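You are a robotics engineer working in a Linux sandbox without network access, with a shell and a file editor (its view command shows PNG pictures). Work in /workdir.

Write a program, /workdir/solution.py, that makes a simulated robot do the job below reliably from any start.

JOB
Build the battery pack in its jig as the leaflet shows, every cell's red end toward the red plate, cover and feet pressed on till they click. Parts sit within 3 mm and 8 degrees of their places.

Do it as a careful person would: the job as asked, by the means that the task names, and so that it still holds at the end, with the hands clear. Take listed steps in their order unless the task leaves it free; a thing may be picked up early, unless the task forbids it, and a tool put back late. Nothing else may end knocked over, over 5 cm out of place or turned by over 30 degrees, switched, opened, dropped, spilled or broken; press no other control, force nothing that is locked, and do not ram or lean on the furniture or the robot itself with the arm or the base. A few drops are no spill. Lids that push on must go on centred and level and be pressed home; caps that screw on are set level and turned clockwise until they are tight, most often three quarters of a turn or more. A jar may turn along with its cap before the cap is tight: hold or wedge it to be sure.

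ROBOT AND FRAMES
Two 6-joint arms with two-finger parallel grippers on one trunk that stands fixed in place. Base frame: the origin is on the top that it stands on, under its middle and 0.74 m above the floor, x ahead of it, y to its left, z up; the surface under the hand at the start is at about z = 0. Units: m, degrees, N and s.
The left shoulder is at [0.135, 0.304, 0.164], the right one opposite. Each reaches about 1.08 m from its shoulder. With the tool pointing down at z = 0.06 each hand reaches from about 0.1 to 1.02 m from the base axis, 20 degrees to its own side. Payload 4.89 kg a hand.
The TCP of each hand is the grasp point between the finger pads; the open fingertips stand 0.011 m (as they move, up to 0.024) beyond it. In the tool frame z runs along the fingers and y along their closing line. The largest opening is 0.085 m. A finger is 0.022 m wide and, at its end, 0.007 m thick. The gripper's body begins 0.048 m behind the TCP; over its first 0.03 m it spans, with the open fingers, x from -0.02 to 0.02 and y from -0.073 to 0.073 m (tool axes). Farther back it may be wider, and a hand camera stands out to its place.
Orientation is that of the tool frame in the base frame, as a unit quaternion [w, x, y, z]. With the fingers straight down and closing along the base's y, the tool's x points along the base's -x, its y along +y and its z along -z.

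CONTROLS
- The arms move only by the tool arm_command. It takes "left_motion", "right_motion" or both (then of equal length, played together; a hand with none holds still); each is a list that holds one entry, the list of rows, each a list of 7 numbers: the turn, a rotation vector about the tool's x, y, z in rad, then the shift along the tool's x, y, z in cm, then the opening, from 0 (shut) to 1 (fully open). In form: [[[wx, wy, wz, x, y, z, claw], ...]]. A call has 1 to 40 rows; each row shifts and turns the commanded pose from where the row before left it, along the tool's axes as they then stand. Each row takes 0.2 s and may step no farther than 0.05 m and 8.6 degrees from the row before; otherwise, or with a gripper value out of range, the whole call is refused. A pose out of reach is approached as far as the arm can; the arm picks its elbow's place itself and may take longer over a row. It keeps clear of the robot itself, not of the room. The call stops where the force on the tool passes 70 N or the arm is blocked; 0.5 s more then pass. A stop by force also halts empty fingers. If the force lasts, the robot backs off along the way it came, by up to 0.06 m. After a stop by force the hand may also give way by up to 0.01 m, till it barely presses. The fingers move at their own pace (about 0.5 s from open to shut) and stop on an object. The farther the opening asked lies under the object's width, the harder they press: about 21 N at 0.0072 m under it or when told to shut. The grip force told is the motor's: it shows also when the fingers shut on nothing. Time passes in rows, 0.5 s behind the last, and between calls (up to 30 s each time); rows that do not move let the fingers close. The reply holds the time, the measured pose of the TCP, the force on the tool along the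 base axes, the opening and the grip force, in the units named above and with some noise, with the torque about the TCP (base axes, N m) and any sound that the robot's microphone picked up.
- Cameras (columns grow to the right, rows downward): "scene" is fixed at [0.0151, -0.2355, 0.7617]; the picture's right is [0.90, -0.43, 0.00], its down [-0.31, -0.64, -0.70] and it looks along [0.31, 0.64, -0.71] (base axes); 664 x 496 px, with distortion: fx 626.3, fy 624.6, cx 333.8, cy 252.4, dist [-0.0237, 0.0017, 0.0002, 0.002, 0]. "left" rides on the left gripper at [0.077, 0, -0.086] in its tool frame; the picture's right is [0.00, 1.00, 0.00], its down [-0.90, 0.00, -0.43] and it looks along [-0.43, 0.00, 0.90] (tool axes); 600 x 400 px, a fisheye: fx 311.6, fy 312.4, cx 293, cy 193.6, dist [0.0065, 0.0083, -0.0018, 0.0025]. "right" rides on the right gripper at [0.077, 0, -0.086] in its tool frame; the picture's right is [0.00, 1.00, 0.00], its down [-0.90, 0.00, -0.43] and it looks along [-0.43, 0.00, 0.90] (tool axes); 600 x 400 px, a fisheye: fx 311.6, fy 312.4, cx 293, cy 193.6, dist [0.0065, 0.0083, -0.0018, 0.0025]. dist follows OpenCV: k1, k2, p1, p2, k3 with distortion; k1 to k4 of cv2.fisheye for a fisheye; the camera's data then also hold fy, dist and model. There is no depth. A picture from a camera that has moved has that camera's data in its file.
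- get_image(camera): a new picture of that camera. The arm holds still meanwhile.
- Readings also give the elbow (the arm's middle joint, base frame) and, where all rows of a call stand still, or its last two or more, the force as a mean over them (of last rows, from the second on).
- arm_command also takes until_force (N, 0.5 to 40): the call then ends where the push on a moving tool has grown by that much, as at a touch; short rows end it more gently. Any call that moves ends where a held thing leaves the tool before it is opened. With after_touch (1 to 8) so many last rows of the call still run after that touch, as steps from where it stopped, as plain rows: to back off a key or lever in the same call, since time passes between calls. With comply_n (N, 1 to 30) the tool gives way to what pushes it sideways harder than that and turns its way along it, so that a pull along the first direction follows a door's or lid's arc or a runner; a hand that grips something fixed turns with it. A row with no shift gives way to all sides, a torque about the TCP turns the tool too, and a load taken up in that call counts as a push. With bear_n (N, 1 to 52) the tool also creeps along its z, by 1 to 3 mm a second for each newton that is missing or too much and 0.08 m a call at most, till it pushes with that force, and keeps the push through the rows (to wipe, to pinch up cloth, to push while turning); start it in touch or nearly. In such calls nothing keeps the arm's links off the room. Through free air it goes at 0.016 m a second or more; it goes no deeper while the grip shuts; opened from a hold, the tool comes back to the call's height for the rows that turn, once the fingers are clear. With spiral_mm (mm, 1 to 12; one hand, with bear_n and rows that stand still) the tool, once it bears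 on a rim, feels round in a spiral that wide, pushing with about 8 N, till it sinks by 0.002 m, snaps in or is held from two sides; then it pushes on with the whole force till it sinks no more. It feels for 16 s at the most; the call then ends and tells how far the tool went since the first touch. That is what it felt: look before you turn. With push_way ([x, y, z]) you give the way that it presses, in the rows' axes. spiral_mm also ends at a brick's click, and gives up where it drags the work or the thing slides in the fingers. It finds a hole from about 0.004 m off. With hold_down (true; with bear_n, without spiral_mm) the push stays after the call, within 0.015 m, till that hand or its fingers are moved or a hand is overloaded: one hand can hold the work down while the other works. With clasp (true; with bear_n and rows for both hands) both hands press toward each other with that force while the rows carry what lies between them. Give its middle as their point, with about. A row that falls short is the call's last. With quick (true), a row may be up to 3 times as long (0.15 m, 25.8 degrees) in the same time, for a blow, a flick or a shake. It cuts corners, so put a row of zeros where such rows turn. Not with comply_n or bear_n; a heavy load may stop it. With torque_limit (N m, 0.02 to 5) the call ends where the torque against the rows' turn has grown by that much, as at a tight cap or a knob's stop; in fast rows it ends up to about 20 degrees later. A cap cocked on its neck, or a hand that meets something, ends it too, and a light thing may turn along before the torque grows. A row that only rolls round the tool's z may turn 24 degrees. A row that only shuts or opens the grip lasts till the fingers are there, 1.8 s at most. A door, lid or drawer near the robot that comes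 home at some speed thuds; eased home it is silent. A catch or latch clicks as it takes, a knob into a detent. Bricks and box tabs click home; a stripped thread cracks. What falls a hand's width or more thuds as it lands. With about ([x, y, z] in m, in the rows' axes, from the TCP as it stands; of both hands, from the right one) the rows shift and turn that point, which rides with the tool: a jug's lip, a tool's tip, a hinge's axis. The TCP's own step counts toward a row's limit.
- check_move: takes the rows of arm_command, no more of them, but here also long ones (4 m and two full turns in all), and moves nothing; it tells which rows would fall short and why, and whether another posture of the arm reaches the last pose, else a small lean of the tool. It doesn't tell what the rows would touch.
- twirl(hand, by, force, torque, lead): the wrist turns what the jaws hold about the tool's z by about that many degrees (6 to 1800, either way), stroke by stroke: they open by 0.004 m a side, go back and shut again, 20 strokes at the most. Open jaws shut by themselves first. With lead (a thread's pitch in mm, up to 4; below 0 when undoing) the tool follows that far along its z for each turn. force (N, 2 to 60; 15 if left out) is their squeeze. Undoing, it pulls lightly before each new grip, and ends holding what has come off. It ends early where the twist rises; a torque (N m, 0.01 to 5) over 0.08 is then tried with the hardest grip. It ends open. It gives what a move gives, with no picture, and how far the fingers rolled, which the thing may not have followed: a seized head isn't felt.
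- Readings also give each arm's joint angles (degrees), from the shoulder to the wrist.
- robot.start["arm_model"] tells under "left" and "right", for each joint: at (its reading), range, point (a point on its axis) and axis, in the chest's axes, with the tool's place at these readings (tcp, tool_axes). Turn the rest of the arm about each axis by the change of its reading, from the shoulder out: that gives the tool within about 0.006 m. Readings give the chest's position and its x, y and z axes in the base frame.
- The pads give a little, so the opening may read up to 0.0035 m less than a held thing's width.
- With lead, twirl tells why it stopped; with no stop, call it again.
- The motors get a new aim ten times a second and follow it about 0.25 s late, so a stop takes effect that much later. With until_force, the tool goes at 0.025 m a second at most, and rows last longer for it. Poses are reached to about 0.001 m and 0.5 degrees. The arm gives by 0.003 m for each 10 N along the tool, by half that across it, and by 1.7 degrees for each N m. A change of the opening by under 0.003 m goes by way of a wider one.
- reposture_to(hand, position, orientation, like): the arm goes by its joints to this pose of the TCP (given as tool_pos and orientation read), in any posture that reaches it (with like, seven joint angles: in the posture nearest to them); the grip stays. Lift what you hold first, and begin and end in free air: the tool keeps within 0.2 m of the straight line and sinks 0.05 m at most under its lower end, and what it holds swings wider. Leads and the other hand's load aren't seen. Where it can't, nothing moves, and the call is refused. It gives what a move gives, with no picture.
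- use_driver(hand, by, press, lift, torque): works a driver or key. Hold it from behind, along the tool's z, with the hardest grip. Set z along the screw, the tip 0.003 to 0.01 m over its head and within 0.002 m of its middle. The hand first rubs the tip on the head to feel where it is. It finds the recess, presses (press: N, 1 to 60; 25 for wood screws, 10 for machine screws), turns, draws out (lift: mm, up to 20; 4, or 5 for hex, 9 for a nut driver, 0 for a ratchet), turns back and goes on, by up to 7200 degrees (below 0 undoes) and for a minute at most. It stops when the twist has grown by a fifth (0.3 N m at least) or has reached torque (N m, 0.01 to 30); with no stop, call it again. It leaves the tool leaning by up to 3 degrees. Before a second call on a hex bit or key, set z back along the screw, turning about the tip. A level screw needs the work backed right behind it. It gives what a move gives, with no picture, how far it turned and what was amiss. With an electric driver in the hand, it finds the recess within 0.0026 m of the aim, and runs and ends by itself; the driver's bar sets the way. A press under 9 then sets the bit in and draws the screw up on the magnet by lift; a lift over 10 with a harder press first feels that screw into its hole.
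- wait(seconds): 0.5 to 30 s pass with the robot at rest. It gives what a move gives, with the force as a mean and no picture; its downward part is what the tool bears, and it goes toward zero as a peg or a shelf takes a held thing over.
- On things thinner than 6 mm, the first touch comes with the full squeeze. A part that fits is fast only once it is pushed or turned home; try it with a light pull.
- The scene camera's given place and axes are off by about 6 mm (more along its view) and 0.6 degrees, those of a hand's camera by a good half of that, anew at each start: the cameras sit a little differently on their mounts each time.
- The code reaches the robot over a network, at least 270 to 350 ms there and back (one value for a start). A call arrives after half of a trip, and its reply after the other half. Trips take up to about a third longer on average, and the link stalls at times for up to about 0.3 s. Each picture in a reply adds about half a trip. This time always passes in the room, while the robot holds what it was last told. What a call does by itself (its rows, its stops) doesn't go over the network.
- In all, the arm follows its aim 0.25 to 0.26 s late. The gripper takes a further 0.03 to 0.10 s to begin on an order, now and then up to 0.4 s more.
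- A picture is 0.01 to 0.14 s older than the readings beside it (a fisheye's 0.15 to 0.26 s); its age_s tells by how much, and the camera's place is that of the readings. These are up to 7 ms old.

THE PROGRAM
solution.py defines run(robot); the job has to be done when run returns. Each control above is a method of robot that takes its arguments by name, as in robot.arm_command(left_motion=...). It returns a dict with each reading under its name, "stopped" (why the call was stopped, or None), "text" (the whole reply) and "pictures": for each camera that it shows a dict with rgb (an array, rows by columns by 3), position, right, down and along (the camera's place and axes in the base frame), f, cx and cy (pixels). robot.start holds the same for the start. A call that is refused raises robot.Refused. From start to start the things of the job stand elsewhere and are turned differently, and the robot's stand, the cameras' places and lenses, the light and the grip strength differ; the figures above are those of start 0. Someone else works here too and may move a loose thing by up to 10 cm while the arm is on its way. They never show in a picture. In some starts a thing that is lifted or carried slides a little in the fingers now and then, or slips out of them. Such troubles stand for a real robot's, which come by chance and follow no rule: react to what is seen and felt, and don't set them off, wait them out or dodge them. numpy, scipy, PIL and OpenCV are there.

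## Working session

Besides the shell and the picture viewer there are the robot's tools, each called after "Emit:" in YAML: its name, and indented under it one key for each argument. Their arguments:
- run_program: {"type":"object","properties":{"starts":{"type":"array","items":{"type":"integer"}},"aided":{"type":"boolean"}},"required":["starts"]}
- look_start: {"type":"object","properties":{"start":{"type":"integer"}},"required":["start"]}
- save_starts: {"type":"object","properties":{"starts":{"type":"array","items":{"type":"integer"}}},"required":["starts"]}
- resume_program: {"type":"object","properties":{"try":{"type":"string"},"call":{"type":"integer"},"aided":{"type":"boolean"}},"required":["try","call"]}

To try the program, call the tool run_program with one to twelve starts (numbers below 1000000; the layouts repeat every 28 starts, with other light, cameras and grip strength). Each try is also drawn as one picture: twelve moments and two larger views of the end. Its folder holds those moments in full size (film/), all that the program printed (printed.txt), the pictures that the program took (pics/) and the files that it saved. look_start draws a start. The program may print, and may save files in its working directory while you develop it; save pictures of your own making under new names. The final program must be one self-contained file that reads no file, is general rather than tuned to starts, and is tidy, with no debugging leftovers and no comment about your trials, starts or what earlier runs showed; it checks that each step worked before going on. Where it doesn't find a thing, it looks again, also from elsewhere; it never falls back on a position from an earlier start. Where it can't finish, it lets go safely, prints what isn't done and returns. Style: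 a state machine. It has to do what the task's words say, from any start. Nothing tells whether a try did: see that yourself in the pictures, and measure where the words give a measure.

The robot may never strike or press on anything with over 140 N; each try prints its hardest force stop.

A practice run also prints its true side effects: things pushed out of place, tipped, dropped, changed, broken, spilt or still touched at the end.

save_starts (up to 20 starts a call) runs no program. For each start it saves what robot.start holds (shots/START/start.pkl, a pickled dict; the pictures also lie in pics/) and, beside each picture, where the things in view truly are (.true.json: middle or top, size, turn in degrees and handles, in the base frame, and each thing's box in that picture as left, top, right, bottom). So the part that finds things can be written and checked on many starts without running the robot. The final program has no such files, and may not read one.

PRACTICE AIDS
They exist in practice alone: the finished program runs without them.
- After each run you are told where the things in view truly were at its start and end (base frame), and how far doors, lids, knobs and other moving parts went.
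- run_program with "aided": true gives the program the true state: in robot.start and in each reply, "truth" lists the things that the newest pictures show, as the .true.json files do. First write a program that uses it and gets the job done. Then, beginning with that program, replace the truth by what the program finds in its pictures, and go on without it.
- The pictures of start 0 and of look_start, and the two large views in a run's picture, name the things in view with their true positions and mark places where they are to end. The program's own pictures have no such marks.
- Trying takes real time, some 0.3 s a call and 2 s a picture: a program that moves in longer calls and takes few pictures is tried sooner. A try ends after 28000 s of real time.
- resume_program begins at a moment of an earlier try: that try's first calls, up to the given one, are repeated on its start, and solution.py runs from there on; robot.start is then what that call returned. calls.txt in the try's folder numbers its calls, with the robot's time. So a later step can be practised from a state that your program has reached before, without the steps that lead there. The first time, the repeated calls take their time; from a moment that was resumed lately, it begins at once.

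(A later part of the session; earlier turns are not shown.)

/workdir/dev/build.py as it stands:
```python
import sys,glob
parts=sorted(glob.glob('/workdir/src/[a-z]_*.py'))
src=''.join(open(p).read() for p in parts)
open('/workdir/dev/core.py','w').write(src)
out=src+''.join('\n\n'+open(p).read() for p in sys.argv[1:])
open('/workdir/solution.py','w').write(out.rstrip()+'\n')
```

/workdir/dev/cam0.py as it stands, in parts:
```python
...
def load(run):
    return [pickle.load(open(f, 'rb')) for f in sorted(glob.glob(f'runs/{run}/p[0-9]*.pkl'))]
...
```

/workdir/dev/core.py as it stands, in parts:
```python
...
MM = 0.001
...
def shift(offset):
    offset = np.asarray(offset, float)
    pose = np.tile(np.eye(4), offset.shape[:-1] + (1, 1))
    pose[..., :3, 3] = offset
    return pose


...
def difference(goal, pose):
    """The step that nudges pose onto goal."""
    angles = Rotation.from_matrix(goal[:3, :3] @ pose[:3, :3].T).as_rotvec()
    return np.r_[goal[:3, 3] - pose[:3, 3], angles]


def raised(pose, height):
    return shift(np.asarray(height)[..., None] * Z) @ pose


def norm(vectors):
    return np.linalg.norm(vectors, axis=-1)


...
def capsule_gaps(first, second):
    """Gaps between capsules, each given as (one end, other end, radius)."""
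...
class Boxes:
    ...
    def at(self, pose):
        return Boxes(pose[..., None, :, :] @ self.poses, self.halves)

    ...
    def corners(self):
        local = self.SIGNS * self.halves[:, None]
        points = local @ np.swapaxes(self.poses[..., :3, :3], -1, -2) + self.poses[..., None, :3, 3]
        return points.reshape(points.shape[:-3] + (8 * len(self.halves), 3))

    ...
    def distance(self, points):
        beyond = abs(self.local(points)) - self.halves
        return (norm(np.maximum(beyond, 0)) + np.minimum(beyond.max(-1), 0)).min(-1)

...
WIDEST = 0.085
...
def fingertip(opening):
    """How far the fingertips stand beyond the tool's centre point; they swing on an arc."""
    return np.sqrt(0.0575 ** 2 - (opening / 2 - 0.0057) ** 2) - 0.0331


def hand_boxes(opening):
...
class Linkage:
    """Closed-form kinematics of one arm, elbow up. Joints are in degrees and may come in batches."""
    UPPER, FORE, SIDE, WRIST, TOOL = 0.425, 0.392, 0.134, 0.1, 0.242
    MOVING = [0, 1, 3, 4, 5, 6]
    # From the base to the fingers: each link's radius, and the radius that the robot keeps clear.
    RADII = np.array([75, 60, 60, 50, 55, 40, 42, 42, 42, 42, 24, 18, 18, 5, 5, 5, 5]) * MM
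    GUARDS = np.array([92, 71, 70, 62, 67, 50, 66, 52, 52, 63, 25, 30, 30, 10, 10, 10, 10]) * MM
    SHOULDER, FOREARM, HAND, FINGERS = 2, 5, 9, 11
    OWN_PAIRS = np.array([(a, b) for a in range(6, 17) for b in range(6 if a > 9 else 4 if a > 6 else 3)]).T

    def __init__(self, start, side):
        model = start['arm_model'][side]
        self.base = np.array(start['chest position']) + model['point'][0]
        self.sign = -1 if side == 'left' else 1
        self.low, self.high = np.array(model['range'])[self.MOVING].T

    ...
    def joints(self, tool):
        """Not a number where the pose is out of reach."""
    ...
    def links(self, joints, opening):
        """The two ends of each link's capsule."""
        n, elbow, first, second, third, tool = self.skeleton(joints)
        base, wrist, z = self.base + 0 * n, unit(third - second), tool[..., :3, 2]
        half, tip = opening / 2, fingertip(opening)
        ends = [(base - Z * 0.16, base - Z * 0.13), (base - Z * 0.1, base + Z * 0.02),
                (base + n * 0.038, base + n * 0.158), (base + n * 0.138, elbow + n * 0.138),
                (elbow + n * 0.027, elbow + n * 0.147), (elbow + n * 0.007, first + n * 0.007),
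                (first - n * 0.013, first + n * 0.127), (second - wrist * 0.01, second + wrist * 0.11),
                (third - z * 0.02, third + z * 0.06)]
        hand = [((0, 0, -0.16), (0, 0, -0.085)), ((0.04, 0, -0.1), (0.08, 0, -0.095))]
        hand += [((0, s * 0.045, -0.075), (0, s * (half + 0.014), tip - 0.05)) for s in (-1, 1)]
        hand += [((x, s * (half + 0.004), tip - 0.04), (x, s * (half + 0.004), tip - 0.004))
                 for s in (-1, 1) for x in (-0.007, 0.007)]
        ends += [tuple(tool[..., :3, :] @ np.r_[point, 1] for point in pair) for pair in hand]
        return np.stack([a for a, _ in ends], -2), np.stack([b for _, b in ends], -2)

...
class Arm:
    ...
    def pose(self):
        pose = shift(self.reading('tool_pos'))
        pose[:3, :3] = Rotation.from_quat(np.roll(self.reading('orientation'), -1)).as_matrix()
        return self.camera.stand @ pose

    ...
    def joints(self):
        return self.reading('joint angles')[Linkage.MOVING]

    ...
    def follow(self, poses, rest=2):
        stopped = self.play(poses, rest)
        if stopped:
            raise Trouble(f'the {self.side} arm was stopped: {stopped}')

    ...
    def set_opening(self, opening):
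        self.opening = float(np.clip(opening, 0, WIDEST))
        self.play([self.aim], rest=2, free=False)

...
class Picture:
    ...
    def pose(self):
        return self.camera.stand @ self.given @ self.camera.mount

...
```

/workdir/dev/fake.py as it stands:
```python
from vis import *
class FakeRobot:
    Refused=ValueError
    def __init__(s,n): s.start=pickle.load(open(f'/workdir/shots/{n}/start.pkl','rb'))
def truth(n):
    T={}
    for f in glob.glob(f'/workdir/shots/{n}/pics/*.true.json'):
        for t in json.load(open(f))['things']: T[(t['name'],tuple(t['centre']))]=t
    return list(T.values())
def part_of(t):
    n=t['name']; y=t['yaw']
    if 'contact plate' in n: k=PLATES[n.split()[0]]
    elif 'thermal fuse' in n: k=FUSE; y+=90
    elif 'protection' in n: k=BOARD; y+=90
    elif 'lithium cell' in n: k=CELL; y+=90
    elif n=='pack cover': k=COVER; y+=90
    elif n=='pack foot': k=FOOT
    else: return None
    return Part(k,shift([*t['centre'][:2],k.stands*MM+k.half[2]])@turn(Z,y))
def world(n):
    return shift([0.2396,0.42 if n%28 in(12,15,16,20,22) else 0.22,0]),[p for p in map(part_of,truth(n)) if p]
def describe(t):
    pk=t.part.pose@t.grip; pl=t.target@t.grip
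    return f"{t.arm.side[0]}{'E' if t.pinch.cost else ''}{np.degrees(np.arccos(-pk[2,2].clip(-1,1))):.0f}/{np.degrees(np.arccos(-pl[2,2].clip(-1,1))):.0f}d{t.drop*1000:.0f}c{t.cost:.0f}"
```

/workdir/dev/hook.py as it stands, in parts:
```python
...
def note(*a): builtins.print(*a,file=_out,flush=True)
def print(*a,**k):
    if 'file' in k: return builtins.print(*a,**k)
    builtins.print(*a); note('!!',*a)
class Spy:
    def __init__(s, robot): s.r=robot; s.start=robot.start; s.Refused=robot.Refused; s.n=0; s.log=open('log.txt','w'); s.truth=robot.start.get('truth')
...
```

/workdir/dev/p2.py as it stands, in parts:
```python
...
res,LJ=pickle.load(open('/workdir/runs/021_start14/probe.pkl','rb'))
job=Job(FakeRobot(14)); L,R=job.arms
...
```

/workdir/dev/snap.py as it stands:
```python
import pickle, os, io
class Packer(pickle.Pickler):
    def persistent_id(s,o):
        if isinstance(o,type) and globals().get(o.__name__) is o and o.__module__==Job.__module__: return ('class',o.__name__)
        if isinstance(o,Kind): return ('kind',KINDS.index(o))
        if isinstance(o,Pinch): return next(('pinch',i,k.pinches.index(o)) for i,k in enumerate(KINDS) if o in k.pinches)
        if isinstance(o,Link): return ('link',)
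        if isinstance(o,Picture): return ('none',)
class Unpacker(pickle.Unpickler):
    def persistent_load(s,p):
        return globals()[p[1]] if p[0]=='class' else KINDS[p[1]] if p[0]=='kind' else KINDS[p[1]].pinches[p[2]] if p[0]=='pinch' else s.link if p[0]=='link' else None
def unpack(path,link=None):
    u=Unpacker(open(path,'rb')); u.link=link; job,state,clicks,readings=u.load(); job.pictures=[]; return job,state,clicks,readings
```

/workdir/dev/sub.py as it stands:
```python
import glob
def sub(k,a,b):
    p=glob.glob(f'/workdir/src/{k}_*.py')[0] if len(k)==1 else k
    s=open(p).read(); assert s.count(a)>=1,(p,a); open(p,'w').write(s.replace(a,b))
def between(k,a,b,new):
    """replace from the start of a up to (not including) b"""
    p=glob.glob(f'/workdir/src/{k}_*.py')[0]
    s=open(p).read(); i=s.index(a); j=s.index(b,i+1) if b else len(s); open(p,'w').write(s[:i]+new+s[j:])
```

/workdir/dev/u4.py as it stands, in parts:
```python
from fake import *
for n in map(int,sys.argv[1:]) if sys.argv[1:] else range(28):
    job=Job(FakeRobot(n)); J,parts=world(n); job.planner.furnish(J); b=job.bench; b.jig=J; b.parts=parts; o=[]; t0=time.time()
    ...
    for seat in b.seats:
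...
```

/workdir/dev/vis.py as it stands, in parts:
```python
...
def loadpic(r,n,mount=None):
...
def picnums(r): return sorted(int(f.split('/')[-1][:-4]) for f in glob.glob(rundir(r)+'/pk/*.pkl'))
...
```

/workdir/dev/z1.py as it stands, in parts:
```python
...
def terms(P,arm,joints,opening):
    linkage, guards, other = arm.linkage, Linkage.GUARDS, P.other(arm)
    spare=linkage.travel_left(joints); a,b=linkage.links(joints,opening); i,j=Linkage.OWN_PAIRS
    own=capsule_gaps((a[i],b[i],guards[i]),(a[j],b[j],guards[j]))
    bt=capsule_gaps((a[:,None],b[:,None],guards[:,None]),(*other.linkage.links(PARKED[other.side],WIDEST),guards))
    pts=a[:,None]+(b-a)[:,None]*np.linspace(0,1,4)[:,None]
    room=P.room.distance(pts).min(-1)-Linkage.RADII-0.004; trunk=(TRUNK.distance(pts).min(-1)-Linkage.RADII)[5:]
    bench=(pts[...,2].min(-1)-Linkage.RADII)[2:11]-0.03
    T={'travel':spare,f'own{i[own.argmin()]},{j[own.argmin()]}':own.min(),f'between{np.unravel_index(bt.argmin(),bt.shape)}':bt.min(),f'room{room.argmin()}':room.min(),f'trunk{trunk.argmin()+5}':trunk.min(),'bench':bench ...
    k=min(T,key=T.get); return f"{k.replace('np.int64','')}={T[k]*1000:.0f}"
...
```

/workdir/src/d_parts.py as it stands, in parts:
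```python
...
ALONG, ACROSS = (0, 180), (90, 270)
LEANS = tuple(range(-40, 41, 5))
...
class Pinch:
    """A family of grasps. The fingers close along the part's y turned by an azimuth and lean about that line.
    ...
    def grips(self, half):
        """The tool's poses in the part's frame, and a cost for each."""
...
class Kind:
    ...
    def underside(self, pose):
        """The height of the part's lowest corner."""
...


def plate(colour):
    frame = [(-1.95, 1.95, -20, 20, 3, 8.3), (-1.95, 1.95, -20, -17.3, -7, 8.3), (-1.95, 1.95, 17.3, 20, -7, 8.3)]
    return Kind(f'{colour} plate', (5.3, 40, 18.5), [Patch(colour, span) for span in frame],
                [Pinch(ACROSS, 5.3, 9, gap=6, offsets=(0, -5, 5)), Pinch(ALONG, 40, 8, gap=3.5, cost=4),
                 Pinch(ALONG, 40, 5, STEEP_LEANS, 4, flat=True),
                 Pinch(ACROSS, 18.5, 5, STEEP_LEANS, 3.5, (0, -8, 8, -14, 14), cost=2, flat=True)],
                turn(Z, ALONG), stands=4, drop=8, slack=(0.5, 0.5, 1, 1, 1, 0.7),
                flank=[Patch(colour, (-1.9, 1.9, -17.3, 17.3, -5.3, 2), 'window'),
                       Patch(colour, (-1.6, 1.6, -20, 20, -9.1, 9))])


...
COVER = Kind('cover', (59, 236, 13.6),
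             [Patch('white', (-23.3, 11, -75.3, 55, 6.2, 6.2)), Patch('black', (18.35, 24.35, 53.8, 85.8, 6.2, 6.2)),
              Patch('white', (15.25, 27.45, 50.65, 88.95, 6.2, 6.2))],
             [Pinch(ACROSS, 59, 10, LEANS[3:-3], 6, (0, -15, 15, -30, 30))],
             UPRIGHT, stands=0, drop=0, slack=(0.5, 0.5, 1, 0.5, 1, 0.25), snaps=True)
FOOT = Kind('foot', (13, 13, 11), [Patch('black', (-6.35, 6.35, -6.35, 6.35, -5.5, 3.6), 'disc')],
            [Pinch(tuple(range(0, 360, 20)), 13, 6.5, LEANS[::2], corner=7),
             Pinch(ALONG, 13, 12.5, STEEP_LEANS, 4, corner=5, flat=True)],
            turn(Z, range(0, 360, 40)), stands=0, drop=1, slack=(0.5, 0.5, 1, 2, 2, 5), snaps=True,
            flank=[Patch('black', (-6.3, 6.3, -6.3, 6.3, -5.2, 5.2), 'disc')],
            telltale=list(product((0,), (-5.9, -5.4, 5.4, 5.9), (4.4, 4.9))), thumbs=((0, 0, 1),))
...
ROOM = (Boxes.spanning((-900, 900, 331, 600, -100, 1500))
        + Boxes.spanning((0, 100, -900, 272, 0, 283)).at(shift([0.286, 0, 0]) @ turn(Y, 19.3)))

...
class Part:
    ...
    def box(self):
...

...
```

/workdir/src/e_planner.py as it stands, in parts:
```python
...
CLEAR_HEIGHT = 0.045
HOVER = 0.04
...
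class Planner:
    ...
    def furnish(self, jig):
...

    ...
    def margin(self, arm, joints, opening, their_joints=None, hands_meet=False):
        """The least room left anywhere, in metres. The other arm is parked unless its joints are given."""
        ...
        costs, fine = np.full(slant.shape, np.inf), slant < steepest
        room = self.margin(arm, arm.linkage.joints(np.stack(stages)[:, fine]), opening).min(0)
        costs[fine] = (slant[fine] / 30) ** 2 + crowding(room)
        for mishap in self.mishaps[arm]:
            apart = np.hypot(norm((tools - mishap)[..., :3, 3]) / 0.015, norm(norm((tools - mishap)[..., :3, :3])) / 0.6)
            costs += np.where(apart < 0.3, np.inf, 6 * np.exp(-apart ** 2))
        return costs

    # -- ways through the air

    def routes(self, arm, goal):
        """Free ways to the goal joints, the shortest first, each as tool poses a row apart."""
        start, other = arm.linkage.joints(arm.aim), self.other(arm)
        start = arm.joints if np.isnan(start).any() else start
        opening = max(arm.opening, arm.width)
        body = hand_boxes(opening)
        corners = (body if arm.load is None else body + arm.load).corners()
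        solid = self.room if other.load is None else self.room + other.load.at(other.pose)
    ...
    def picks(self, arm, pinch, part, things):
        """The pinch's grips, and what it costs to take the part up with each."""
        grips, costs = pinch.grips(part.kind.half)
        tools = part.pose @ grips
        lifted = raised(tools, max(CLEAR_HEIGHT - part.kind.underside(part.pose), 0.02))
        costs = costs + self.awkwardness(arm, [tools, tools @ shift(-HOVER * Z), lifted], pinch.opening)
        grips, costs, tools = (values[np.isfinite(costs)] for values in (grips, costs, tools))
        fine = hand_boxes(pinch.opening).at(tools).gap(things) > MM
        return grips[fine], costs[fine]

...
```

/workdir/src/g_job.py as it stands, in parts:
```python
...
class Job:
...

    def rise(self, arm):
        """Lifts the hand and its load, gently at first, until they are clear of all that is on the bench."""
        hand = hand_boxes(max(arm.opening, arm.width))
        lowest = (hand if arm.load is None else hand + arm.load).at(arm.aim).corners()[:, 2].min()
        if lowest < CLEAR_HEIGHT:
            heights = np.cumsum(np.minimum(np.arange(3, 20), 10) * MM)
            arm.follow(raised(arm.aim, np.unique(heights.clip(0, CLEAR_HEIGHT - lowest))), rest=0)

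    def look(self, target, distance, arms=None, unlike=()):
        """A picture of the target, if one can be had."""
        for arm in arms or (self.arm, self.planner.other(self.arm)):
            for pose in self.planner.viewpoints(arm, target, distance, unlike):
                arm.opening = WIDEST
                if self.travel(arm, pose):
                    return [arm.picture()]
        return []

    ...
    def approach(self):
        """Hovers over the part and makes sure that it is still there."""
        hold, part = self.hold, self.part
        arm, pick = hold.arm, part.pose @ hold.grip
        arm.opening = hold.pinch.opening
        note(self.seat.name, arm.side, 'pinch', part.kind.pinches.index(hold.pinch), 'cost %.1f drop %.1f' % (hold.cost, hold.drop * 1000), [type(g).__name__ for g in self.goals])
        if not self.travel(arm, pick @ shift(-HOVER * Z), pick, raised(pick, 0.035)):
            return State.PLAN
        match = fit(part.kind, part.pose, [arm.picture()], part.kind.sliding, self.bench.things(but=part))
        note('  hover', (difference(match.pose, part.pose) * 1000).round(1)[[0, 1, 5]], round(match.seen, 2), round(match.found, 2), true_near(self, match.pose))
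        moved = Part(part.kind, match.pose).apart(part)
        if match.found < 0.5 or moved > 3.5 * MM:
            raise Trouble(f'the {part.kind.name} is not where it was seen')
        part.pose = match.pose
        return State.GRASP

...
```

```bash
cd /workdir/dev && python3 - <<'EOF'
from fake import *
for n in range(28):
    J,parts=world(n); T=truth(n)
    l=[t for t in T if t['name']=='battery leaflet']; c=[p for p in parts if p.kind is COVER][0]
    feet=[(p.pose[:2,3]*1000-J[:2,3]*1000).round().astype(int).tolist() for p in parts if p.kind is FOOT]
    print(n,l and (l[0]['centre'],l[0]['yaw'],l[0].get('size'),l[0].get('tilt')),'cover x',c.pose[0,3],'corner',c.box.corners()[:,0].max().round(3),feet)
EOF
```

```text
0 ([0.622, 0.255, 0.133], -90.0, [0.42, 0.193, 0.265], 0) cover x 0.472 corner 0.51 [[257, 118], [155, 308]]
1 [] cover x 0.472 corner 0.501 [[145, 94], [242, 257]]
2 [] cover x 0.472 corner 0.501 [[176, 123], [227, 160]]
3 [] cover x 0.473 corner 0.505 [[256, 156], [246, 282]]
4 [] cover x 0.473 corner 0.505 [[118, 299], [249, 220]]
5 [] cover x 0.468 corner 0.502 [[235, 164], [236, 226]]
6 [] cover x 0.472 corner 0.501 [[230, 152], [219, 181]]
7 [] cover x 0.452 corner 0.486 [[235, 186], [198, 292]]
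8 ([0.62, 0.244, 0.133], -89.0, [0.42, 0.193, 0.265], 0) cover x 0.462 corner 0.504 [[155, 129], [155, 286]]
9 [] cover x 0.472 corner 0.501 [[169, 168], [242, 254]]
10 [] cover x 0.47 corner 0.5 [[258, 197], [273, 249]]
11 [] cover x 0.465 corner 0.499 [[224, 189], [136, 281]]
12 [] cover x 0.472 corner 0.501 [[197, 205], [249, 254]]
13 [] cover x 0.467 corner 0.499 [[116, 300], [215, 294]]
14 [] cover x 0.466 corner 0.502 [[123, 305], [101, 100]]
15 [] cover x 0.465 corner 0.499 [[169, 281], [225, 275]]
16 [] cover x 0.48 corner 0.512 [[172, 241], [186, 295]]
17 [] cover x 0.472 corner 0.501 [[255, 192], [222, 156]]
18 [] cover x 0.471 corner 0.505 [[139, 106], [257, 134]]
19 [] cover x 0.472 corner 0.501 [[204, 282], [131, 304]]
20 [] cover x 0.472 corner 0.501 [[190, 279], [238, 234]]
21 [] cover x 0.472 corner 0.501 [[229, 180], [210, 256]]
22 [] cover x 0.472 corner 0.501 [[174, 253], [161, 301]]
23 [] cover x 0.474 corner 0.51 [[113, 305], [234, 268]]
24 [] cover x 0.459 corner 0.491 [[158, 226], [148, 162]]
25 [] cover x 0.469 corner 0.498 [[132, 115], [259, 273]]
26 [] cover x 0.465 corner 0.497 [[260, 177], [121, 124]]
27 [] cover x 0.464 corner 0.494 [[214, 272], [204, 227]]
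```

```bash
cd /workdir/dev && cat > p4.py <<'EOF'
exec(open('p2.py').read().split('def pts')[0])
T=np.array([d[0] for d in D])
a,b=R.linkage.links(R.linkage.joints(T),0.047)
def gaps(v,a=a,b=b):
    c=v[:3]; g=capsule_gaps((a[:,9:],b[:,9:],np.array([0.063,0.025,v[4],v[4],.01,.01,.01,.01])),(c,np.array([0.06,0.42,c[2]]),v[3]))
    return g.min(-1)*1000
r=least_squares(gaps,[0.11,0.43,0.06,0.06,0.02],loss='soft_l1'); print((r.x*1000).round(1),gaps(r.x).std(),np.percentile(gaps(r.x),[0,5,95,100]))
def fitted(T,op):
    g=[]
    for s in(-1,1):
        for yy,zz,rr in((op/2+0.0025,fingertip(op)-0.0096,0.074),(op/2+0.0185,fingertip(op)-0.05,0.068)):
            g.append(norm((T@[0,s*yy,zz,1])[...,:3]-[0.112,0.429,0.069])-rr)
    return np.min(g,0)*1000
for n in (14,19,8,24,0):
    J,parts=world(n); part=[p for p in parts if p.kind.name.startswith('blue')][0]; job.planner.furnish(J)
    for name,az,w,gap in(('along',ALONG,40,3.5),('across',ACROSS,5.3,6)):
        o=[]
        for depth in(8,5):
          for off in(0,-4,4,-7,7):
            for lean in range(-55,56,5):
                pinch=Pinch(az,w,depth,(lean,),gap,(off,)); G,_=pinch.grips(part.kind.half); tools=part.pose@G
                for k,t in enumerate(tools):
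                    j=R.linkage.joints(t)
                    if np.isnan(j).any(): continue
                    A,B=R.linkage.links(j,pinch.opening); la,lb=L.linkage.links(LJ,WIDEST); Gd=Linkage.GUARDS
                    bt=capsule_gaps((A[:,None],B[:,None],Gd[:,None]),(la[1:],lb[1:],Gd[1:])).min()*1000
                    low=hand_boxes(pinch.opening).at(t).corners()[:,2].min()*1000
                    room=(job.planner.room.distance(np.stack([A,B],1)).min(-1)-Linkage.RADII).min()*1000
                    if low>5 and room>3: o.append((min(bt,fitted(t,pinch.opening)).round(1),bt.round(),gaps(r.x,A[None],B[None])[0].round(),depth,off,lean,k,low.round()))
        print(n,name,[tuple(map(float,x)) for x in sorted(o,reverse=True)[:3]], 'off0',[tuple(map(float,x)) for x in sorted(o,reverse=True) if x[4]==0][:1])
EOF
python3 p4.py
```

```text
117
[107.9 430.9  54.9  53.1  22.9] 2.0752695969614345 [-3.62582786 -3.04697254  2.43440214  9.4538815 ]
14 along [(-1.4, 27.0, -3.0, 8.0, 7.0, 55.0, 0.0, 9.0), (-2.0, 27.0, -3.0, 8.0, 7.0, 50.0, 0.0, 10.0), (-2.0, 27.0, -3.0, 8.0, 7.0, -50.0, 1.0, 8.0)] off0 [(-5.1, 23.0, -7.0, 8.0, 0.0, 55.0, 0.0, 9.0)]
14 across [(-23.0, -23.0, -10.0, 5.0, 7.0, 0.0, 0.0, 17.0), (-23.0, -23.0, -12.0, 8.0, 7.0, 0.0, 0.0, 14.0), (-23.7, -24.0, -12.0, 5.0, 4.0, 0.0, 0.0, 17.0)] off0 [(-24.6, -25.0, -15.0, 5.0, 0.0, 0.0, 0.0, 17.0)]
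19 along [(8.0, 35.0, 8.0, 8.0, 7.0, 50.0, 0.0, 10.0), (8.0, 35.0, 8.0, 8.0, 7.0, -50.0, 1.0, 8.0), (7.2, 35.0, 8.0, 8.0, 7.0, 45.0, 0.0, 10.0)] off0 [(3.1, 29.0, 3.0, 8.0, 0.0, 55.0, 0.0, 9.0)]
19 across [(-17.3, -17.0, -23.0, 8.0, -7.0, 55.0, 1.0, 9.0), (-18.6, -17.0, -24.0, 5.0, -7.0, 55.0, 1.0, 12.0), (-19.6, -18.0, -26.0, 8.0, -4.0, 55.0, 1.0, 9.0)] off0 [(-22.4, -20.0, -29.0, 8.0, 0.0, 55.0, 1.0, 9.0)]
8 along [(0.7, 27.0, 1.0, 8.0, 7.0, -30.0, 1.0, 12.0), (0.7, 17.0, 1.0, 8.0, 7.0, 30.0, 0.0, 12.0), (0.1, 23.0, -1.0, 8.0, 7.0, -25.0, 1.0, 12.0)] off0 [(-4.0, 20.0, -4.0, 8.0, 0.0, -30.0, 1.0, 12.0)]
8 across [(16.1, 36.0, 16.0, 8.0, -7.0, 55.0, 1.0, 9.0), (15.5, 35.0, 15.0, 8.0, -7.0, 50.0, 1.0, 9.0), (15.5, 35.0, 15.0, 8.0, -7.0, -50.0, 0.0, 9.0)] off0 [(10.6, 31.0, 10.0, 8.0, 0.0, 55.0, 1.0, 9.0)]
24 along [(14.8, 33.0, 16.0, 8.0, 7.0, -20.0, 1.0, 13.0), (14.1, 24.0, 11.0, 8.0, 7.0, -15.0, 1.0, 14.0), (13.4, 33.0, 15.0, 5.0, 7.0, -20.0, 1.0, 16.0)] off0 [(8.8, 26.0, 9.0, 8.0, 0.0, -20.0, 1.0, 13.0)]
24 across [(9.2, 28.0, 11.0, 8.0, -7.0, 55.0, 1.0, 9.0), (8.7, 26.0, 10.0, 8.0, -7.0, 50.0, 1.0, 9.0), (8.7, 26.0, 10.0, 8.0, -7.0, -50.0, 0.0, 9.0)] off0 [(5.9, 24.0, 8.0, 8.0, 0.0, 55.0, 1.0, 9.0)]
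0 along [(34.4, 63.0, 36.0, 8.0, 7.0, 55.0, 0.0, 9.0), (33.6, 63.0, 35.0, 8.0, 7.0, 50.0, 0.0, 10.0), (33.6, 63.0, 35.0, 8.0, 7.0, -50.0, 1.0, 8.0)] off0 [(28.1, 57.0, 29.0, 8.0, 0.0, 55.0, 0.0, 9.0)]
0 across [(2.2, 7.0, -1.0, 8.0, -7.0, 55.0, 1.0, 9.0), (1.3, 7.0, -1.0, 5.0, -7.0, 55.0, 1.0, 12.0), (0.6, 5.0, -3.0, 8.0, -4.0, 55.0, 1.0, 9.0)] off0 [(-1.4, 3.0, -5.0, 8.0, 0.0, 55.0, 1.0, 9.0)]
```

```bash
cd /workdir/dev && python3 - <<'EOF'
from sub import *
between('b',"    RADII = np.array(","    def __init__(self, start, side)",'''    RADII = np.array([75, 40, 60, 60, 50, 55, 40, 42, 42, 42, 42, 24, 18, 18, 5, 5, 5, 5]) * MM
    GUARDS = np.array([80, 53, 71, 70, 62, 67, 50, 66, 52, 52, 63, 25, 25, 25, 10, 10, 10, 10]) * MM
    SHOULDER, FOREARM, HAND, FINGERS = 3, 6, 10, 12
    OWN_PAIRS = np.array([(a, b) for a in range(7, 18) for b in range(7 if a > 10 else 5 if a > 7 else 4)]).T

''')
sub('b',"""        ends = [(base - Z * 0.16, base - Z * 0.13), (base - Z * 0.1, base + Z * 0.02),
                (base + n * 0.038, base + n * 0.158), (base + n * 0.138, elbow + n * 0.138),
                (elbow + n * 0.027, elbow + n * 0.147), (elbow + n * 0.007, first + n * 0.007),
                (first - n * 0.013, first + n * 0.127), (second - wrist * 0.01, second + wrist * 0.11),
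                (third - z * 0.02, third + z * 0.06)]
""","""        ends = [(base - Z * 0.16, base - Z * 0.15), (base - (0.048, 0.011, 0.109), base + (0.048, 0.011, -0.109)),
                (base - Z * 0.1, base + Z * 0.02), (base + n * 0.038, base + n * 0.158),
                (base + n * 0.138, elbow + n * 0.138), (elbow + n * 0.027, elbow + n * 0.147),
                (elbow + n * 0.007, first + n * 0.007), (first - n * 0.013, first + n * 0.127),
                (second - wrist * 0.01, second + wrist * 0.11), (third - z * 0.02, third + z * 0.06)]
""")
sub('d',"""Pinch(ALONG, 40, 8, gap=3.5, cost=4),
""","""Pinch(ALONG, 40, 8, gap=3.5, cost=4),
                 Pinch(ALONG, 40, 13, gap=3, offsets=(-6, 6), cost=8),
""")
sub('d',"""             [Pinch(ACROSS, 59, 10, LEANS[3:-3], 6, (0, -15, 15, -30, 30))],""","""             [Pinch(ACROSS, 59, 10, LEANS[3:-3], gap, (0, -15, 15, -30, 30), cost=6 - gap) for gap in (6, 2.5)],""")
sub('g',"""        arm.opening = hold.pinch.opening
        note(""","""        arm.set_opening(hold.pinch.opening)
        note(""")
EOF
sed -i 's/\[5:\]/[6:]/; s/\[2:11\]/[3:12]/; s/argmin()+5/argmin()+6/' z1.py
cd /workdir; python3 dev/build.py dev/snap.py dev/hook.py; cd dev; export OMP_NUM_THREADS=1; (python3 u4.py 14 16 19 15 12 20 22 8 24 0 13 17 18 21 > u4a.txt 2>&1 &) ; python3 u4.py 23 25 26 27 1 2 3 4 5 6 7 9 10 11 > u4b.txt 2>&1; sleep 45; cat u4a.txt u4b.txt; python3 - <<'EOF'
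from vis import *
for n in picnums('22_0')[:20]:
    for t in loadpic('22_0',n).truth:
        if 'rack' in t['name'] or 'tray' in t['name']: print(t['name'],t.get('size'))
EOF
```

```text
14 r:0/0d4c1 r:0/0d4c6 r:0/0d0c0 blue plate:NONE r:0/0d6c3 r:0/0d5c1 r:0/0d8c2 r:0/0d8c2 r:0/0d8c2 r:0/0d8c2 r:0/0d8c2 r:0/0d8c2 r:0/0d0c4 r:0/0d0c0 r:20/20d0c7 20s
16 l:10/10d5c4 l1:20/20d4c7 l:15/15d1c5 l:10/10d0c12 r:0/0d6c3 l:15/15d6c8 l:5/15d10c3 l:5/15d10c3 l:5/15d10c3 l:10/20d10c4 l:5/25d12c4 r:5/5d8c3 cover:NONE l:10/10d0c1 l:20/20d0c3 15s
19 r:0/0d4c1 r1:15/15d4c6 r:0/0d0c0 r3:40/40d0c16ROUND1 r:0/0d6c3 r:0/0d5c1 r:0/0d8c2 r:0/0d8c2 r:0/0d8c2 r:0/0d8c2 r:0/0d8c2 r:0/0d8c2 r:0/0d0c6 r:30/30d0c5 r:30/30d0c8 21s
15 l:10/10d5c3 l:5/5d5c7 l:15/15d1c2 l1:35/35d7c23 r:5/5d6c3 l:25/25d8c5 l:5/15d10c3 l:5/15d10c3 l:5/15d10c3 l:10/20d10c4 l:0/20d12c4 l:5/25d12c4 r:5/5d0c6 l:10/10d0c1 l:10/10d0c1 14s
12 l:10/10d5c3 l:5/5d5c7 l:15/15d1c2 l:10/10d0c15 r:0/0d6c3 l:25/25d8c5 l:5/15d10c3 l:5/15d10c3 l:5/15d10c3 l:10/20d10c4 l:5/25d12c4 r:5/5d8c3 r:10/10d0c9 l:10/10d0c1 l:10/10d0c2 14s
20 l:10/10d5c3 l:5/5d5c7 l:15/15d1c2 l1:35/35d7c20 r:5/5d6c3 l:25/25d8c5 l:5/15d10c3 l:5/15d10c3 l:5/15d10c3 l:10/20d10c4 l:5/25d12c4 l:5/25d12c4 r:10/10d0c9 l:10/10d0c1 l:10/10d0c1 14s
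22 l:15/15d6c3 l:5/5d5c7 l:15/15d1c2 l1:35/35d7c22 r:0/0d6c3 l:25/25d8c5 l:5/15d10c3 l:5/15d10c3 l:5/15d10c3 l:10/20d10c4 l:5/25d12c4 r:5/5d8c3 r:10/10d0c9 l:10/10d0c1 l:20/20d0c5 14s
8 r:0/0d4c1 r:10/10d5c3 r:0/0d0c0 r:15/15d1c7 r:0/0d6c3 r:10/10d6c2 r:0/0d8c2 r:0/0d8c2 r:0/0d8c2 r:0/0d8c2 r:0/0d8c2 r:0/0d8c2 r:5/5d0c2 r:0/0d0c0 r:20/20d0c2 19s
24 r:0/0d4c1 r:10/10d5c3 r:5/5d0c1 r1:15/15d5c12 r:0/0d6c3 r:15/15d6c3 r:0/0d8c2 r:0/0d8c2 r:0/0d8c2 r:0/0d8c2 r:0/0d8c2 r:0/0d8c2 r:0/0d0c2 r:0/0d0c0 r:10/10d0c1 19s
0 r:0/0d4c1 r:0/0d4c2 r:0/0d0c0 r1:15/15d5c8 r:0/0d6c3 r:0/0d5c1 r:0/0d8c2 r:0/0d8c2 r:0/0d8c2 r:0/0d8c2 r:0/0d8c2 r:0/0d8c2 r:5/5d0c6 r:0/0d0c2 r:30/30d0c10 19s
13 r:0/0d4c1 r:0/0d4c1 r:5/5d0c1 r:0/0d0c0 r:0/0d6c3 r:5/5d5c2 r:0/0d8c2 r:0/0d8c2 r:0/0d8c2 r:0/0d8c2 r:0/0d8c2 r:0/0d8c2 r:0/0d0c4 r:20/20d0c5 r:30/30d0c5 19s
17 r:5/5d5c1 r:0/0d4c1 r:15/15d1c2 r:0/0d0c0 r:0/0d6c3 r:30/30d8c7 r:0/0d8c2 r:0/0d8c2 r:0/0d8c2 r:0/0d8c2 r:0/0d8c2 r:0/0d8c2 r:0/0d0c6 r:0/0d0c0 r:10/10d0c3 20s
18 r:5/5d5c2 r:5/5d5c2 r:5/5d0c0 r:5/5d0c0 r:0/0d6c3 r:5/5d5c2 r:0/0d8c2 r:0/0d8c2 r:0/0d8c2 r:0/0d8c2 r:0/0d8c2 r:0/0d8c2 r:0/0d0c6 r:0/0d0c0 r:0/0d0c2 21s
21 r:0/0d4c1 r:0/0d4c1 r:10/10d0c1 r:0/0d0c0 r:0/0d6c3 r:15/15d6c3 r:0/0d8c2 r:0/0d8c2 r:0/0d8c2 r:0/0d8c2 r:0/0d8c2 r:0/0d8c2 r:0/0d0c6 r:10/10d0c1 r:20/20d0c2 19s
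23 r:0/0d4c1 r:0/0d4c1 r:5/5d0c1 r:0/0d0c0 r:0/0d6c3 r:10/10d6c2 r:0/0d8c2 r:0/0d8c2 r:0/0d8c2 r:0/0d8c2 r:0/0d8c2 r:0/0d8c2 r:5/5d0c7 r:30/30d0c5 r:20/20d0c7 18s
25 r:5/5d5c2 r:5/5d5c2 r:10/10d0c1 r:5/5d0c0 r:0/0d6c3 r:10/10d6c2 r:0/0d8c2 r:0/0d8c2 r:0/0d8c2 r:0/0d8c2 r:0/0d8c2 r:0/0d8c2 r:0/0d0c5 r:0/0d0c0 r:30/30d0c9 19s
26 r:5/5d5c1 r:5/5d5c2 r:5/5d0c0 r:5/5d0c0 r:0/0d6c3 r:5/5d5c2 r:0/0d8c2 r:0/0d8c2 r:0/0d8c2 r:0/0d8c2 r:0/0d8c2 r:0/0d8c2 r:0/0d0c3 r:0/0d0c0 r:10/10d0c4 19s
27 r:0/0d4c1 r:0/0d4c1 r:5/5d0c1 r:5/5d0c1 r:0/0d6c3 r:5/5d5c2 r:0/0d8c2 r:0/0d8c2 r:0/0d8c2 r:0/0d8c2 r:0/0d8c2 r:0/0d8c2 r:0/0d0c3 r:10/10d0c1 r:30/30d0c5 18s
1 r:0/0d4c1 r:0/0d4c1 r:0/0d0c0 r:0/0d0c0 r:0/0d6c3 r:0/0d5c1 r:0/0d8c2 r:0/0d8c2 r:0/0d8c2 r:0/0d8c2 r:0/0d8c2 r:0/0d8c2 r:0/0d0c6 r:0/0d0c0 r:30/30d0c5 20s
2 r:0/0d4c1 r:0/0d4c1 r:0/0d0c0 r:0/0d0c0 r:0/0d6c3 r:0/0d5c1 r:0/0d8c2 r:0/0d8c2 r:0/0d8c2 r:0/0d8c2 r:0/0d8c2 r:0/0d8c2 r:0/0d0c6 r:0/0d0c0 r:0/0d0c0 20s
3 r:10/10d5c2 r:0/0d4c1 r:15/15d1c2 r:0/0d0c0 r:0/0d6c3 r:25/25d8c5 r:0/0d8c2 r:0/0d8c2 r:0/0d8c2 r:0/0d8c2 r:0/0d8c2 r:0/0d8c2 r:0/0d0c6 r:10/10d0c2 r:30/30d0c5 20s
4 r:0/0d4c1 r:0/0d4c1 r:0/0d0c0 r:0/0d0c0 r:0/0d6c3 r:0/0d5c1 r:0/0d8c2 r:0/0d8c2 r:0/0d8c2 r:0/0d8c2 r:0/0d8c2 r:0/0d8c2 r:0/0d0c6 r:20/20d0c3 r:20/20d0c4 19s
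5 r:5/5d5c1 r:0/0d4c1 r:10/10d0c1 r:0/0d0c0 r:0/0d6c3 r:20/20d7c4 r:0/0d8c2 r:0/0d8c2 r:0/0d8c2 r:0/0d8c2 r:0/0d8c2 r:0/0d8c2 r:0/0d0c4 r:10/10d0c1 r:20/20d0c2 19s
6 r:5/5d5c1 r:5/5d5c2 r:5/5d0c0 r:10/10d0c1 r:0/0d6c3 r:5/5d5c2 r:0/0d8c2 r:0/0d8c2 r:0/0d8c2 r:0/0d8c2 r:0/0d8c2 r:0/0d8c2 r:0/0d0c6 r:0/0d0c0 r:10/10d0c1 19s
7 r:5/5d5c2 r:0/0d4c1 r:5/5d0c1 r:0/0d0c0 r:0/0d6c3 r:10/10d6c2 r:0/0d8c2 r:0/0d8c2 r:0/0d8c2 r:0/0d8c2 r:0/0d8c2 r:0/0d8c2 r:0/0d0c0 r:10/10d0c1 r:30/30d0c5 18s
9 r:10/10d5c2 r:5/5d5c2 r:15/15d1c2 r:0/0d0c0 r:0/0d6c3 r:20/20d7c4 r:0/0d8c2 r:0/0d8c2 r:0/0d8c2 r:0/0d8c2 r:0/0d8c2 r:0/0d8c2 r:0/0d0c6 r:0/0d0c0 r:20/20d0c3 19s
10 r:10/10d5c2 r:0/0d4c1 r:15/15d1c2 r:0/0d0c0 r:0/0d6c3 r:25/25d8c5 r:0/0d8c2 r:0/0d8c2 r:0/0d8c2 r:0/0d8c2 r:0/0d8c2 r:0/0d8c2 r:0/0d0c5 r:10/10d0c5 l:30/30d0c12 19s
11 r:0/0d4c1 r:0/0d4c1 r:0/0d0c0 r:5/5d0c1 r:0/0d6c3 r:0/0d5c1 r:0/0d8c2 r:0/0d8c2 r:0/0d8c2 r:0/0d8c2 r:0/0d8c2 r:0/0d8c2 r:0/0d0c3 r:10/10d0c1 r:20/20d0c2 19s
contact rack [0.064, 0.196, 0.01]
contact rack [0.064, 0.196, 0.01]
contact rack [0.064, 0.196, 0.01]
contact rack [0.064, 0.196, 0.01]
contact rack [0.064, 0.196, 0.01]
contact rack [0.064, 0.196, 0.01]
```

```bash
cd /workdir/dev && python3 z1.py 14:blue 19:blue 16:cover | grep -v "^   \(left\|right\) [0-9] 0 $" | cut -c1-200
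```

```text
14:blue [0.161   0.479   0.01325] -23.0
   left 0 102 slant 15 st2 own10,3=-60|slant 15 st1 room11=-65|slant 10 st2 own10,3=-67
   left 1 34 slant 40 st2 own16,1=-15|slant 40 st2 own15,1=-15|slant 35 st2 own15,1=-15
   left 2 68 slant 40 st2 own15,1=-12|slant 40 st2 own16,1=-12|slant 35 st2 own16,1=-12
   left 3 7 slant 50 st2 own15,1=-12|slant 40 st2 own15,1=-12|slant 40 st2 own16,1=-12
   right 0 102 slant 0 st0 between((11), (2))=-23|slant 0 st1 between((11), (2))=-25|slant 5 st0 between((10), (2))=-25
   right 1 34 slant 40 st2 between((15), (1))=-15|slant 40 st2 between((16), (1))=-15|slant 35 st2 between((16), (1))=-15
   right 2 68 slant 40 st2 between((16), (1))=-12|slant 40 st2 between((15), (1))=-12|slant 35 st2 between((15), (1))=-12
   right 3 7 slant 50 st2 between((15), (1))=-12|slant 40 st2 between((15), (1))=-12|slant 40 st2 between((16), (1))=-12
 at seat
   left 0 102 slant 25 st0 room0=52
   left 1 34 slant 30 st0 own11,6=46
   left 2 12 slant 5 st0 own7,2=25
   right 0 102 slant 0 st0 bench=63
   right 1 34 slant 0 st0 bench=63
   right 2 12 slant 0 st0 bench=58
19:blue [0.164   0.437   0.01325] -2.0
   left 0 102 slant 30 st0 own7,2=-82|slant 30 st0 own7,2=-82|slant 30 st0 own7,2=-82
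   left 1 34 slant 30 st2 own16,1=-6|slant 35 st1 room7=-8|slant 35 st1 room7=-8
   left 2 68 slant 30 st2 own16,1=-1|slant 30 st0 own11,3=-4|slant 25 st0 own7,2=-7
   left 3 7 slant 40 st1 room7=-17|slant 40 st1 room7=-17|slant 50 st1 room7=-29
   right 0 102 slant 40 st0 between((12), (1))=-34|slant 40 st0 between((13), (1))=-34|slant 35 st0 between((13), (1))=-36
   right 1 34 slant 40 st2 between((15), (1))=-5|slant 40 st2 between((16), (1))=-5|slant 35 st2 between((16), (1))=-5
   right 2 68 slant 40 st2 between((15), (1))=-0|slant 35 st2 between((16), (1))=-1|slant 35 st2 between((15), (1))=-1
   right 3 7 slant 40 st2 between((15), (1))=1|slant 40 st0 bench=-2|slant 40 st0 between((10), (2))=-113
 at seat
   left 0 102 slant 25 st0 room0=52
   left 1 34 slant 30 st2 own11,6=46
   left 2 12 slant 5 st0 own7,2=25
   right 0 102 slant 0 st0 bench=63
   right 1 34 slant 0 st0 bench=63
   right 2 12 slant 0 st0 bench=58
16:cover [0.48   0.414  0.0068] 1.0
   left 0 110 slant 5 st0 room12=-6|slant 5 st0 room13=-6|slant 10 st0 room13=-6
   left 1 110 slant 5 st0 room12=-4|slant 5 st0 room13=-4|slant 10 st0 room13=-4
   right 0 110 slant 10 st0 room13=-7|slant 10 st0 room12=-7|slant 15 st0 room12=-7
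   right 1 110 slant 10 st0 room13=-4|slant 10 st0 room12=-4|slant 15 st0 room12=-4
 at seat
   left 0 110 slant 25 st2 own10,3=-11
   left 1 110 slant 25 st2 own10,3=-11
   right 0 110 slant 25 st0 between((12), (1))=28
   right 1 110 slant 25 st0 between((12), (1))=30
```

```bash
cd /workdir/dev && python3 - <<'EOF'
from vis import *
for d in sorted(glob.glob('/workdir/runs/01[567]_*')+glob.glob('/workdir/runs/022*')):
    for f in sorted(glob.glob(d+'/pk/*.pkl'))[:40]:
        T=[t for t in pickle.load(open(f,'rb'))['truth'] or [] if t['name']=='battery leaflet']
        if T: print(d[-12:],T[0]['centre'],T[0]['yaw']); break
EOF
```

```text
/015_start12 [0.621, 0.421, 0.133] -91.0
s/015_start3 [0.626, 0.238, 0.133] -89.0
s/015_start4 [0.629, 0.275, 0.133] -90.0
s/015_start5 [0.624, 0.243, 0.133] -91.0
s/016_start1 [0.62, 0.246, 0.133] -88.0
/016_start11 [0.617, 0.275, 0.133] -91.0
/016_start15 [0.623, 0.482, 0.133] -92.0
s/016_start2 [0.613, 0.253, 0.133] -90.0
s/016_start8 [0.62, 0.244, 0.133] -89.0
s/017_start1 [0.62, 0.246, 0.133] -88.0
/017_start15 [0.623, 0.482, 0.133] -92.0
s/022_start0 [0.622, 0.255, 0.133] -90.0
s/022_start1 [0.62, 0.246, 0.133] -88.0
```

```bash
cd /workdir/dev && python3 - <<'EOF'
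from sub import *
sub('d',"shift([0.286, 0, 0])","shift([0.288, 0, 0])")
sub('e',"""    # -- ways through the air
""",'''    def lifted(self, arm, tools, height, opening):
        """The tools so much higher: straight up or, where that is cramped, back along the fingers."""
        up = raised(tools, height)
        back = tools @ shift(height / np.minimum(tools[..., 2, 2:3], -0.5) * Z)
        rooms = [self.margin(arm, arm.linkage.joints(poses), opening) for poses in (up, back)]
        return np.where((rooms[0] < np.minimum(rooms[1] - MM, 2 * MM))[:, None, None], back, up)

    # -- ways through the air
''')
sub('e',"""        lifted = raised(tools, max(CLEAR_HEIGHT - part.kind.underside(part.pose), 0.02))
""","""        lifted = self.lifted(arm, tools, max(CLEAR_HEIGHT - part.kind.underside(part.pose), 0.02), pinch.opening)
""")
between('g',"    def rise(","    def look(",'''    def rise(self, arm):
        """Lifts the hand and its load, gently at first, until they are clear of all that is on the bench."""
        opening = max(arm.opening, arm.width)
        hand = hand_boxes(opening)
        height = CLEAR_HEIGHT - (hand if arm.load is None else hand + arm.load).at(arm.aim).corners()[:, 2].min()
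        if height > 0:
            way = difference(self.planner.lifted(arm, arm.aim[None], height, opening)[0], arm.aim)[:3]
            heights = np.unique(np.cumsum(np.minimum(np.arange(3, 20), 10) * MM).clip(0, height))
            arm.follow(shift(heights[:, None] / height * way) @ arm.aim, rest=0)

''')
sub('g',"pick @ shift(-HOVER * Z), pick, raised(pick, 0.035)):","pick @ shift(-HOVER * Z), pick, *self.planner.lifted(arm, pick[None], 0.04, arm.opening)):")
EOF
cd /workdir; python3 dev/build.py dev/snap.py dev/hook.py; cd dev; export OMP_NUM_THREADS=1; (python3 u4.py 14 16  > u4a.txt 2>&1 &) ; python3 u4.py 19 8 > u4b.txt 2>&1; sleep 5; cat u4a.txt u4b.txt
```

```text
14 r:0/0d4c1 r:0/0d4c6 r:0/0d0c0 r3:50/50d0c21ROUND1 r:0/0d6c3 r:0/0d5c1 r:0/0d8c2 r:0/0d8c2 r:0/0d8c2 r:0/0d8c2 r:0/0d8c2 r:0/0d8c2 r:0/0d0c3 r:0/0d0c0 r:20/20d0c7 23s
16 l:10/10d5c4 l1:20/20d4c7 l:15/15d1c5 l:10/10d0c12 r:0/0d6c3 l:15/15d6c8 l:5/15d10c3 l:5/15d10c3 l:5/15d10c3 l:10/20d10c4 l:5/25d12c4 r:5/5d8c3 r1:5/5d0c13 l:10/10d0c1 l:20/20d0c3 16s
19 r:0/0d4c1 r1:15/15d4c6 r:0/0d0c0 r1:25/25d6c15 r:0/0d6c3 r:0/0d5c1 r:0/0d8c2 r:0/0d8c2 r:0/0d8c2 r:0/0d8c2 r:0/0d8c2 r:0/0d8c2 r:0/0d0c5 r:30/30d0c5 r:20/20d0c6 20s
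8 r:0/0d4c1 r:10/10d5c3 r:0/0d0c0 r:15/15d1c7 r:0/0d6c3 r:10/10d6c2 r:0/0d8c2 r:0/0d8c2 r:0/0d8c2 r:0/0d8c2 r:0/0d8c2 r:0/0d8c2 r:5/5d0c2 r:0/0d0c0 r:20/20d0c2 22s
```

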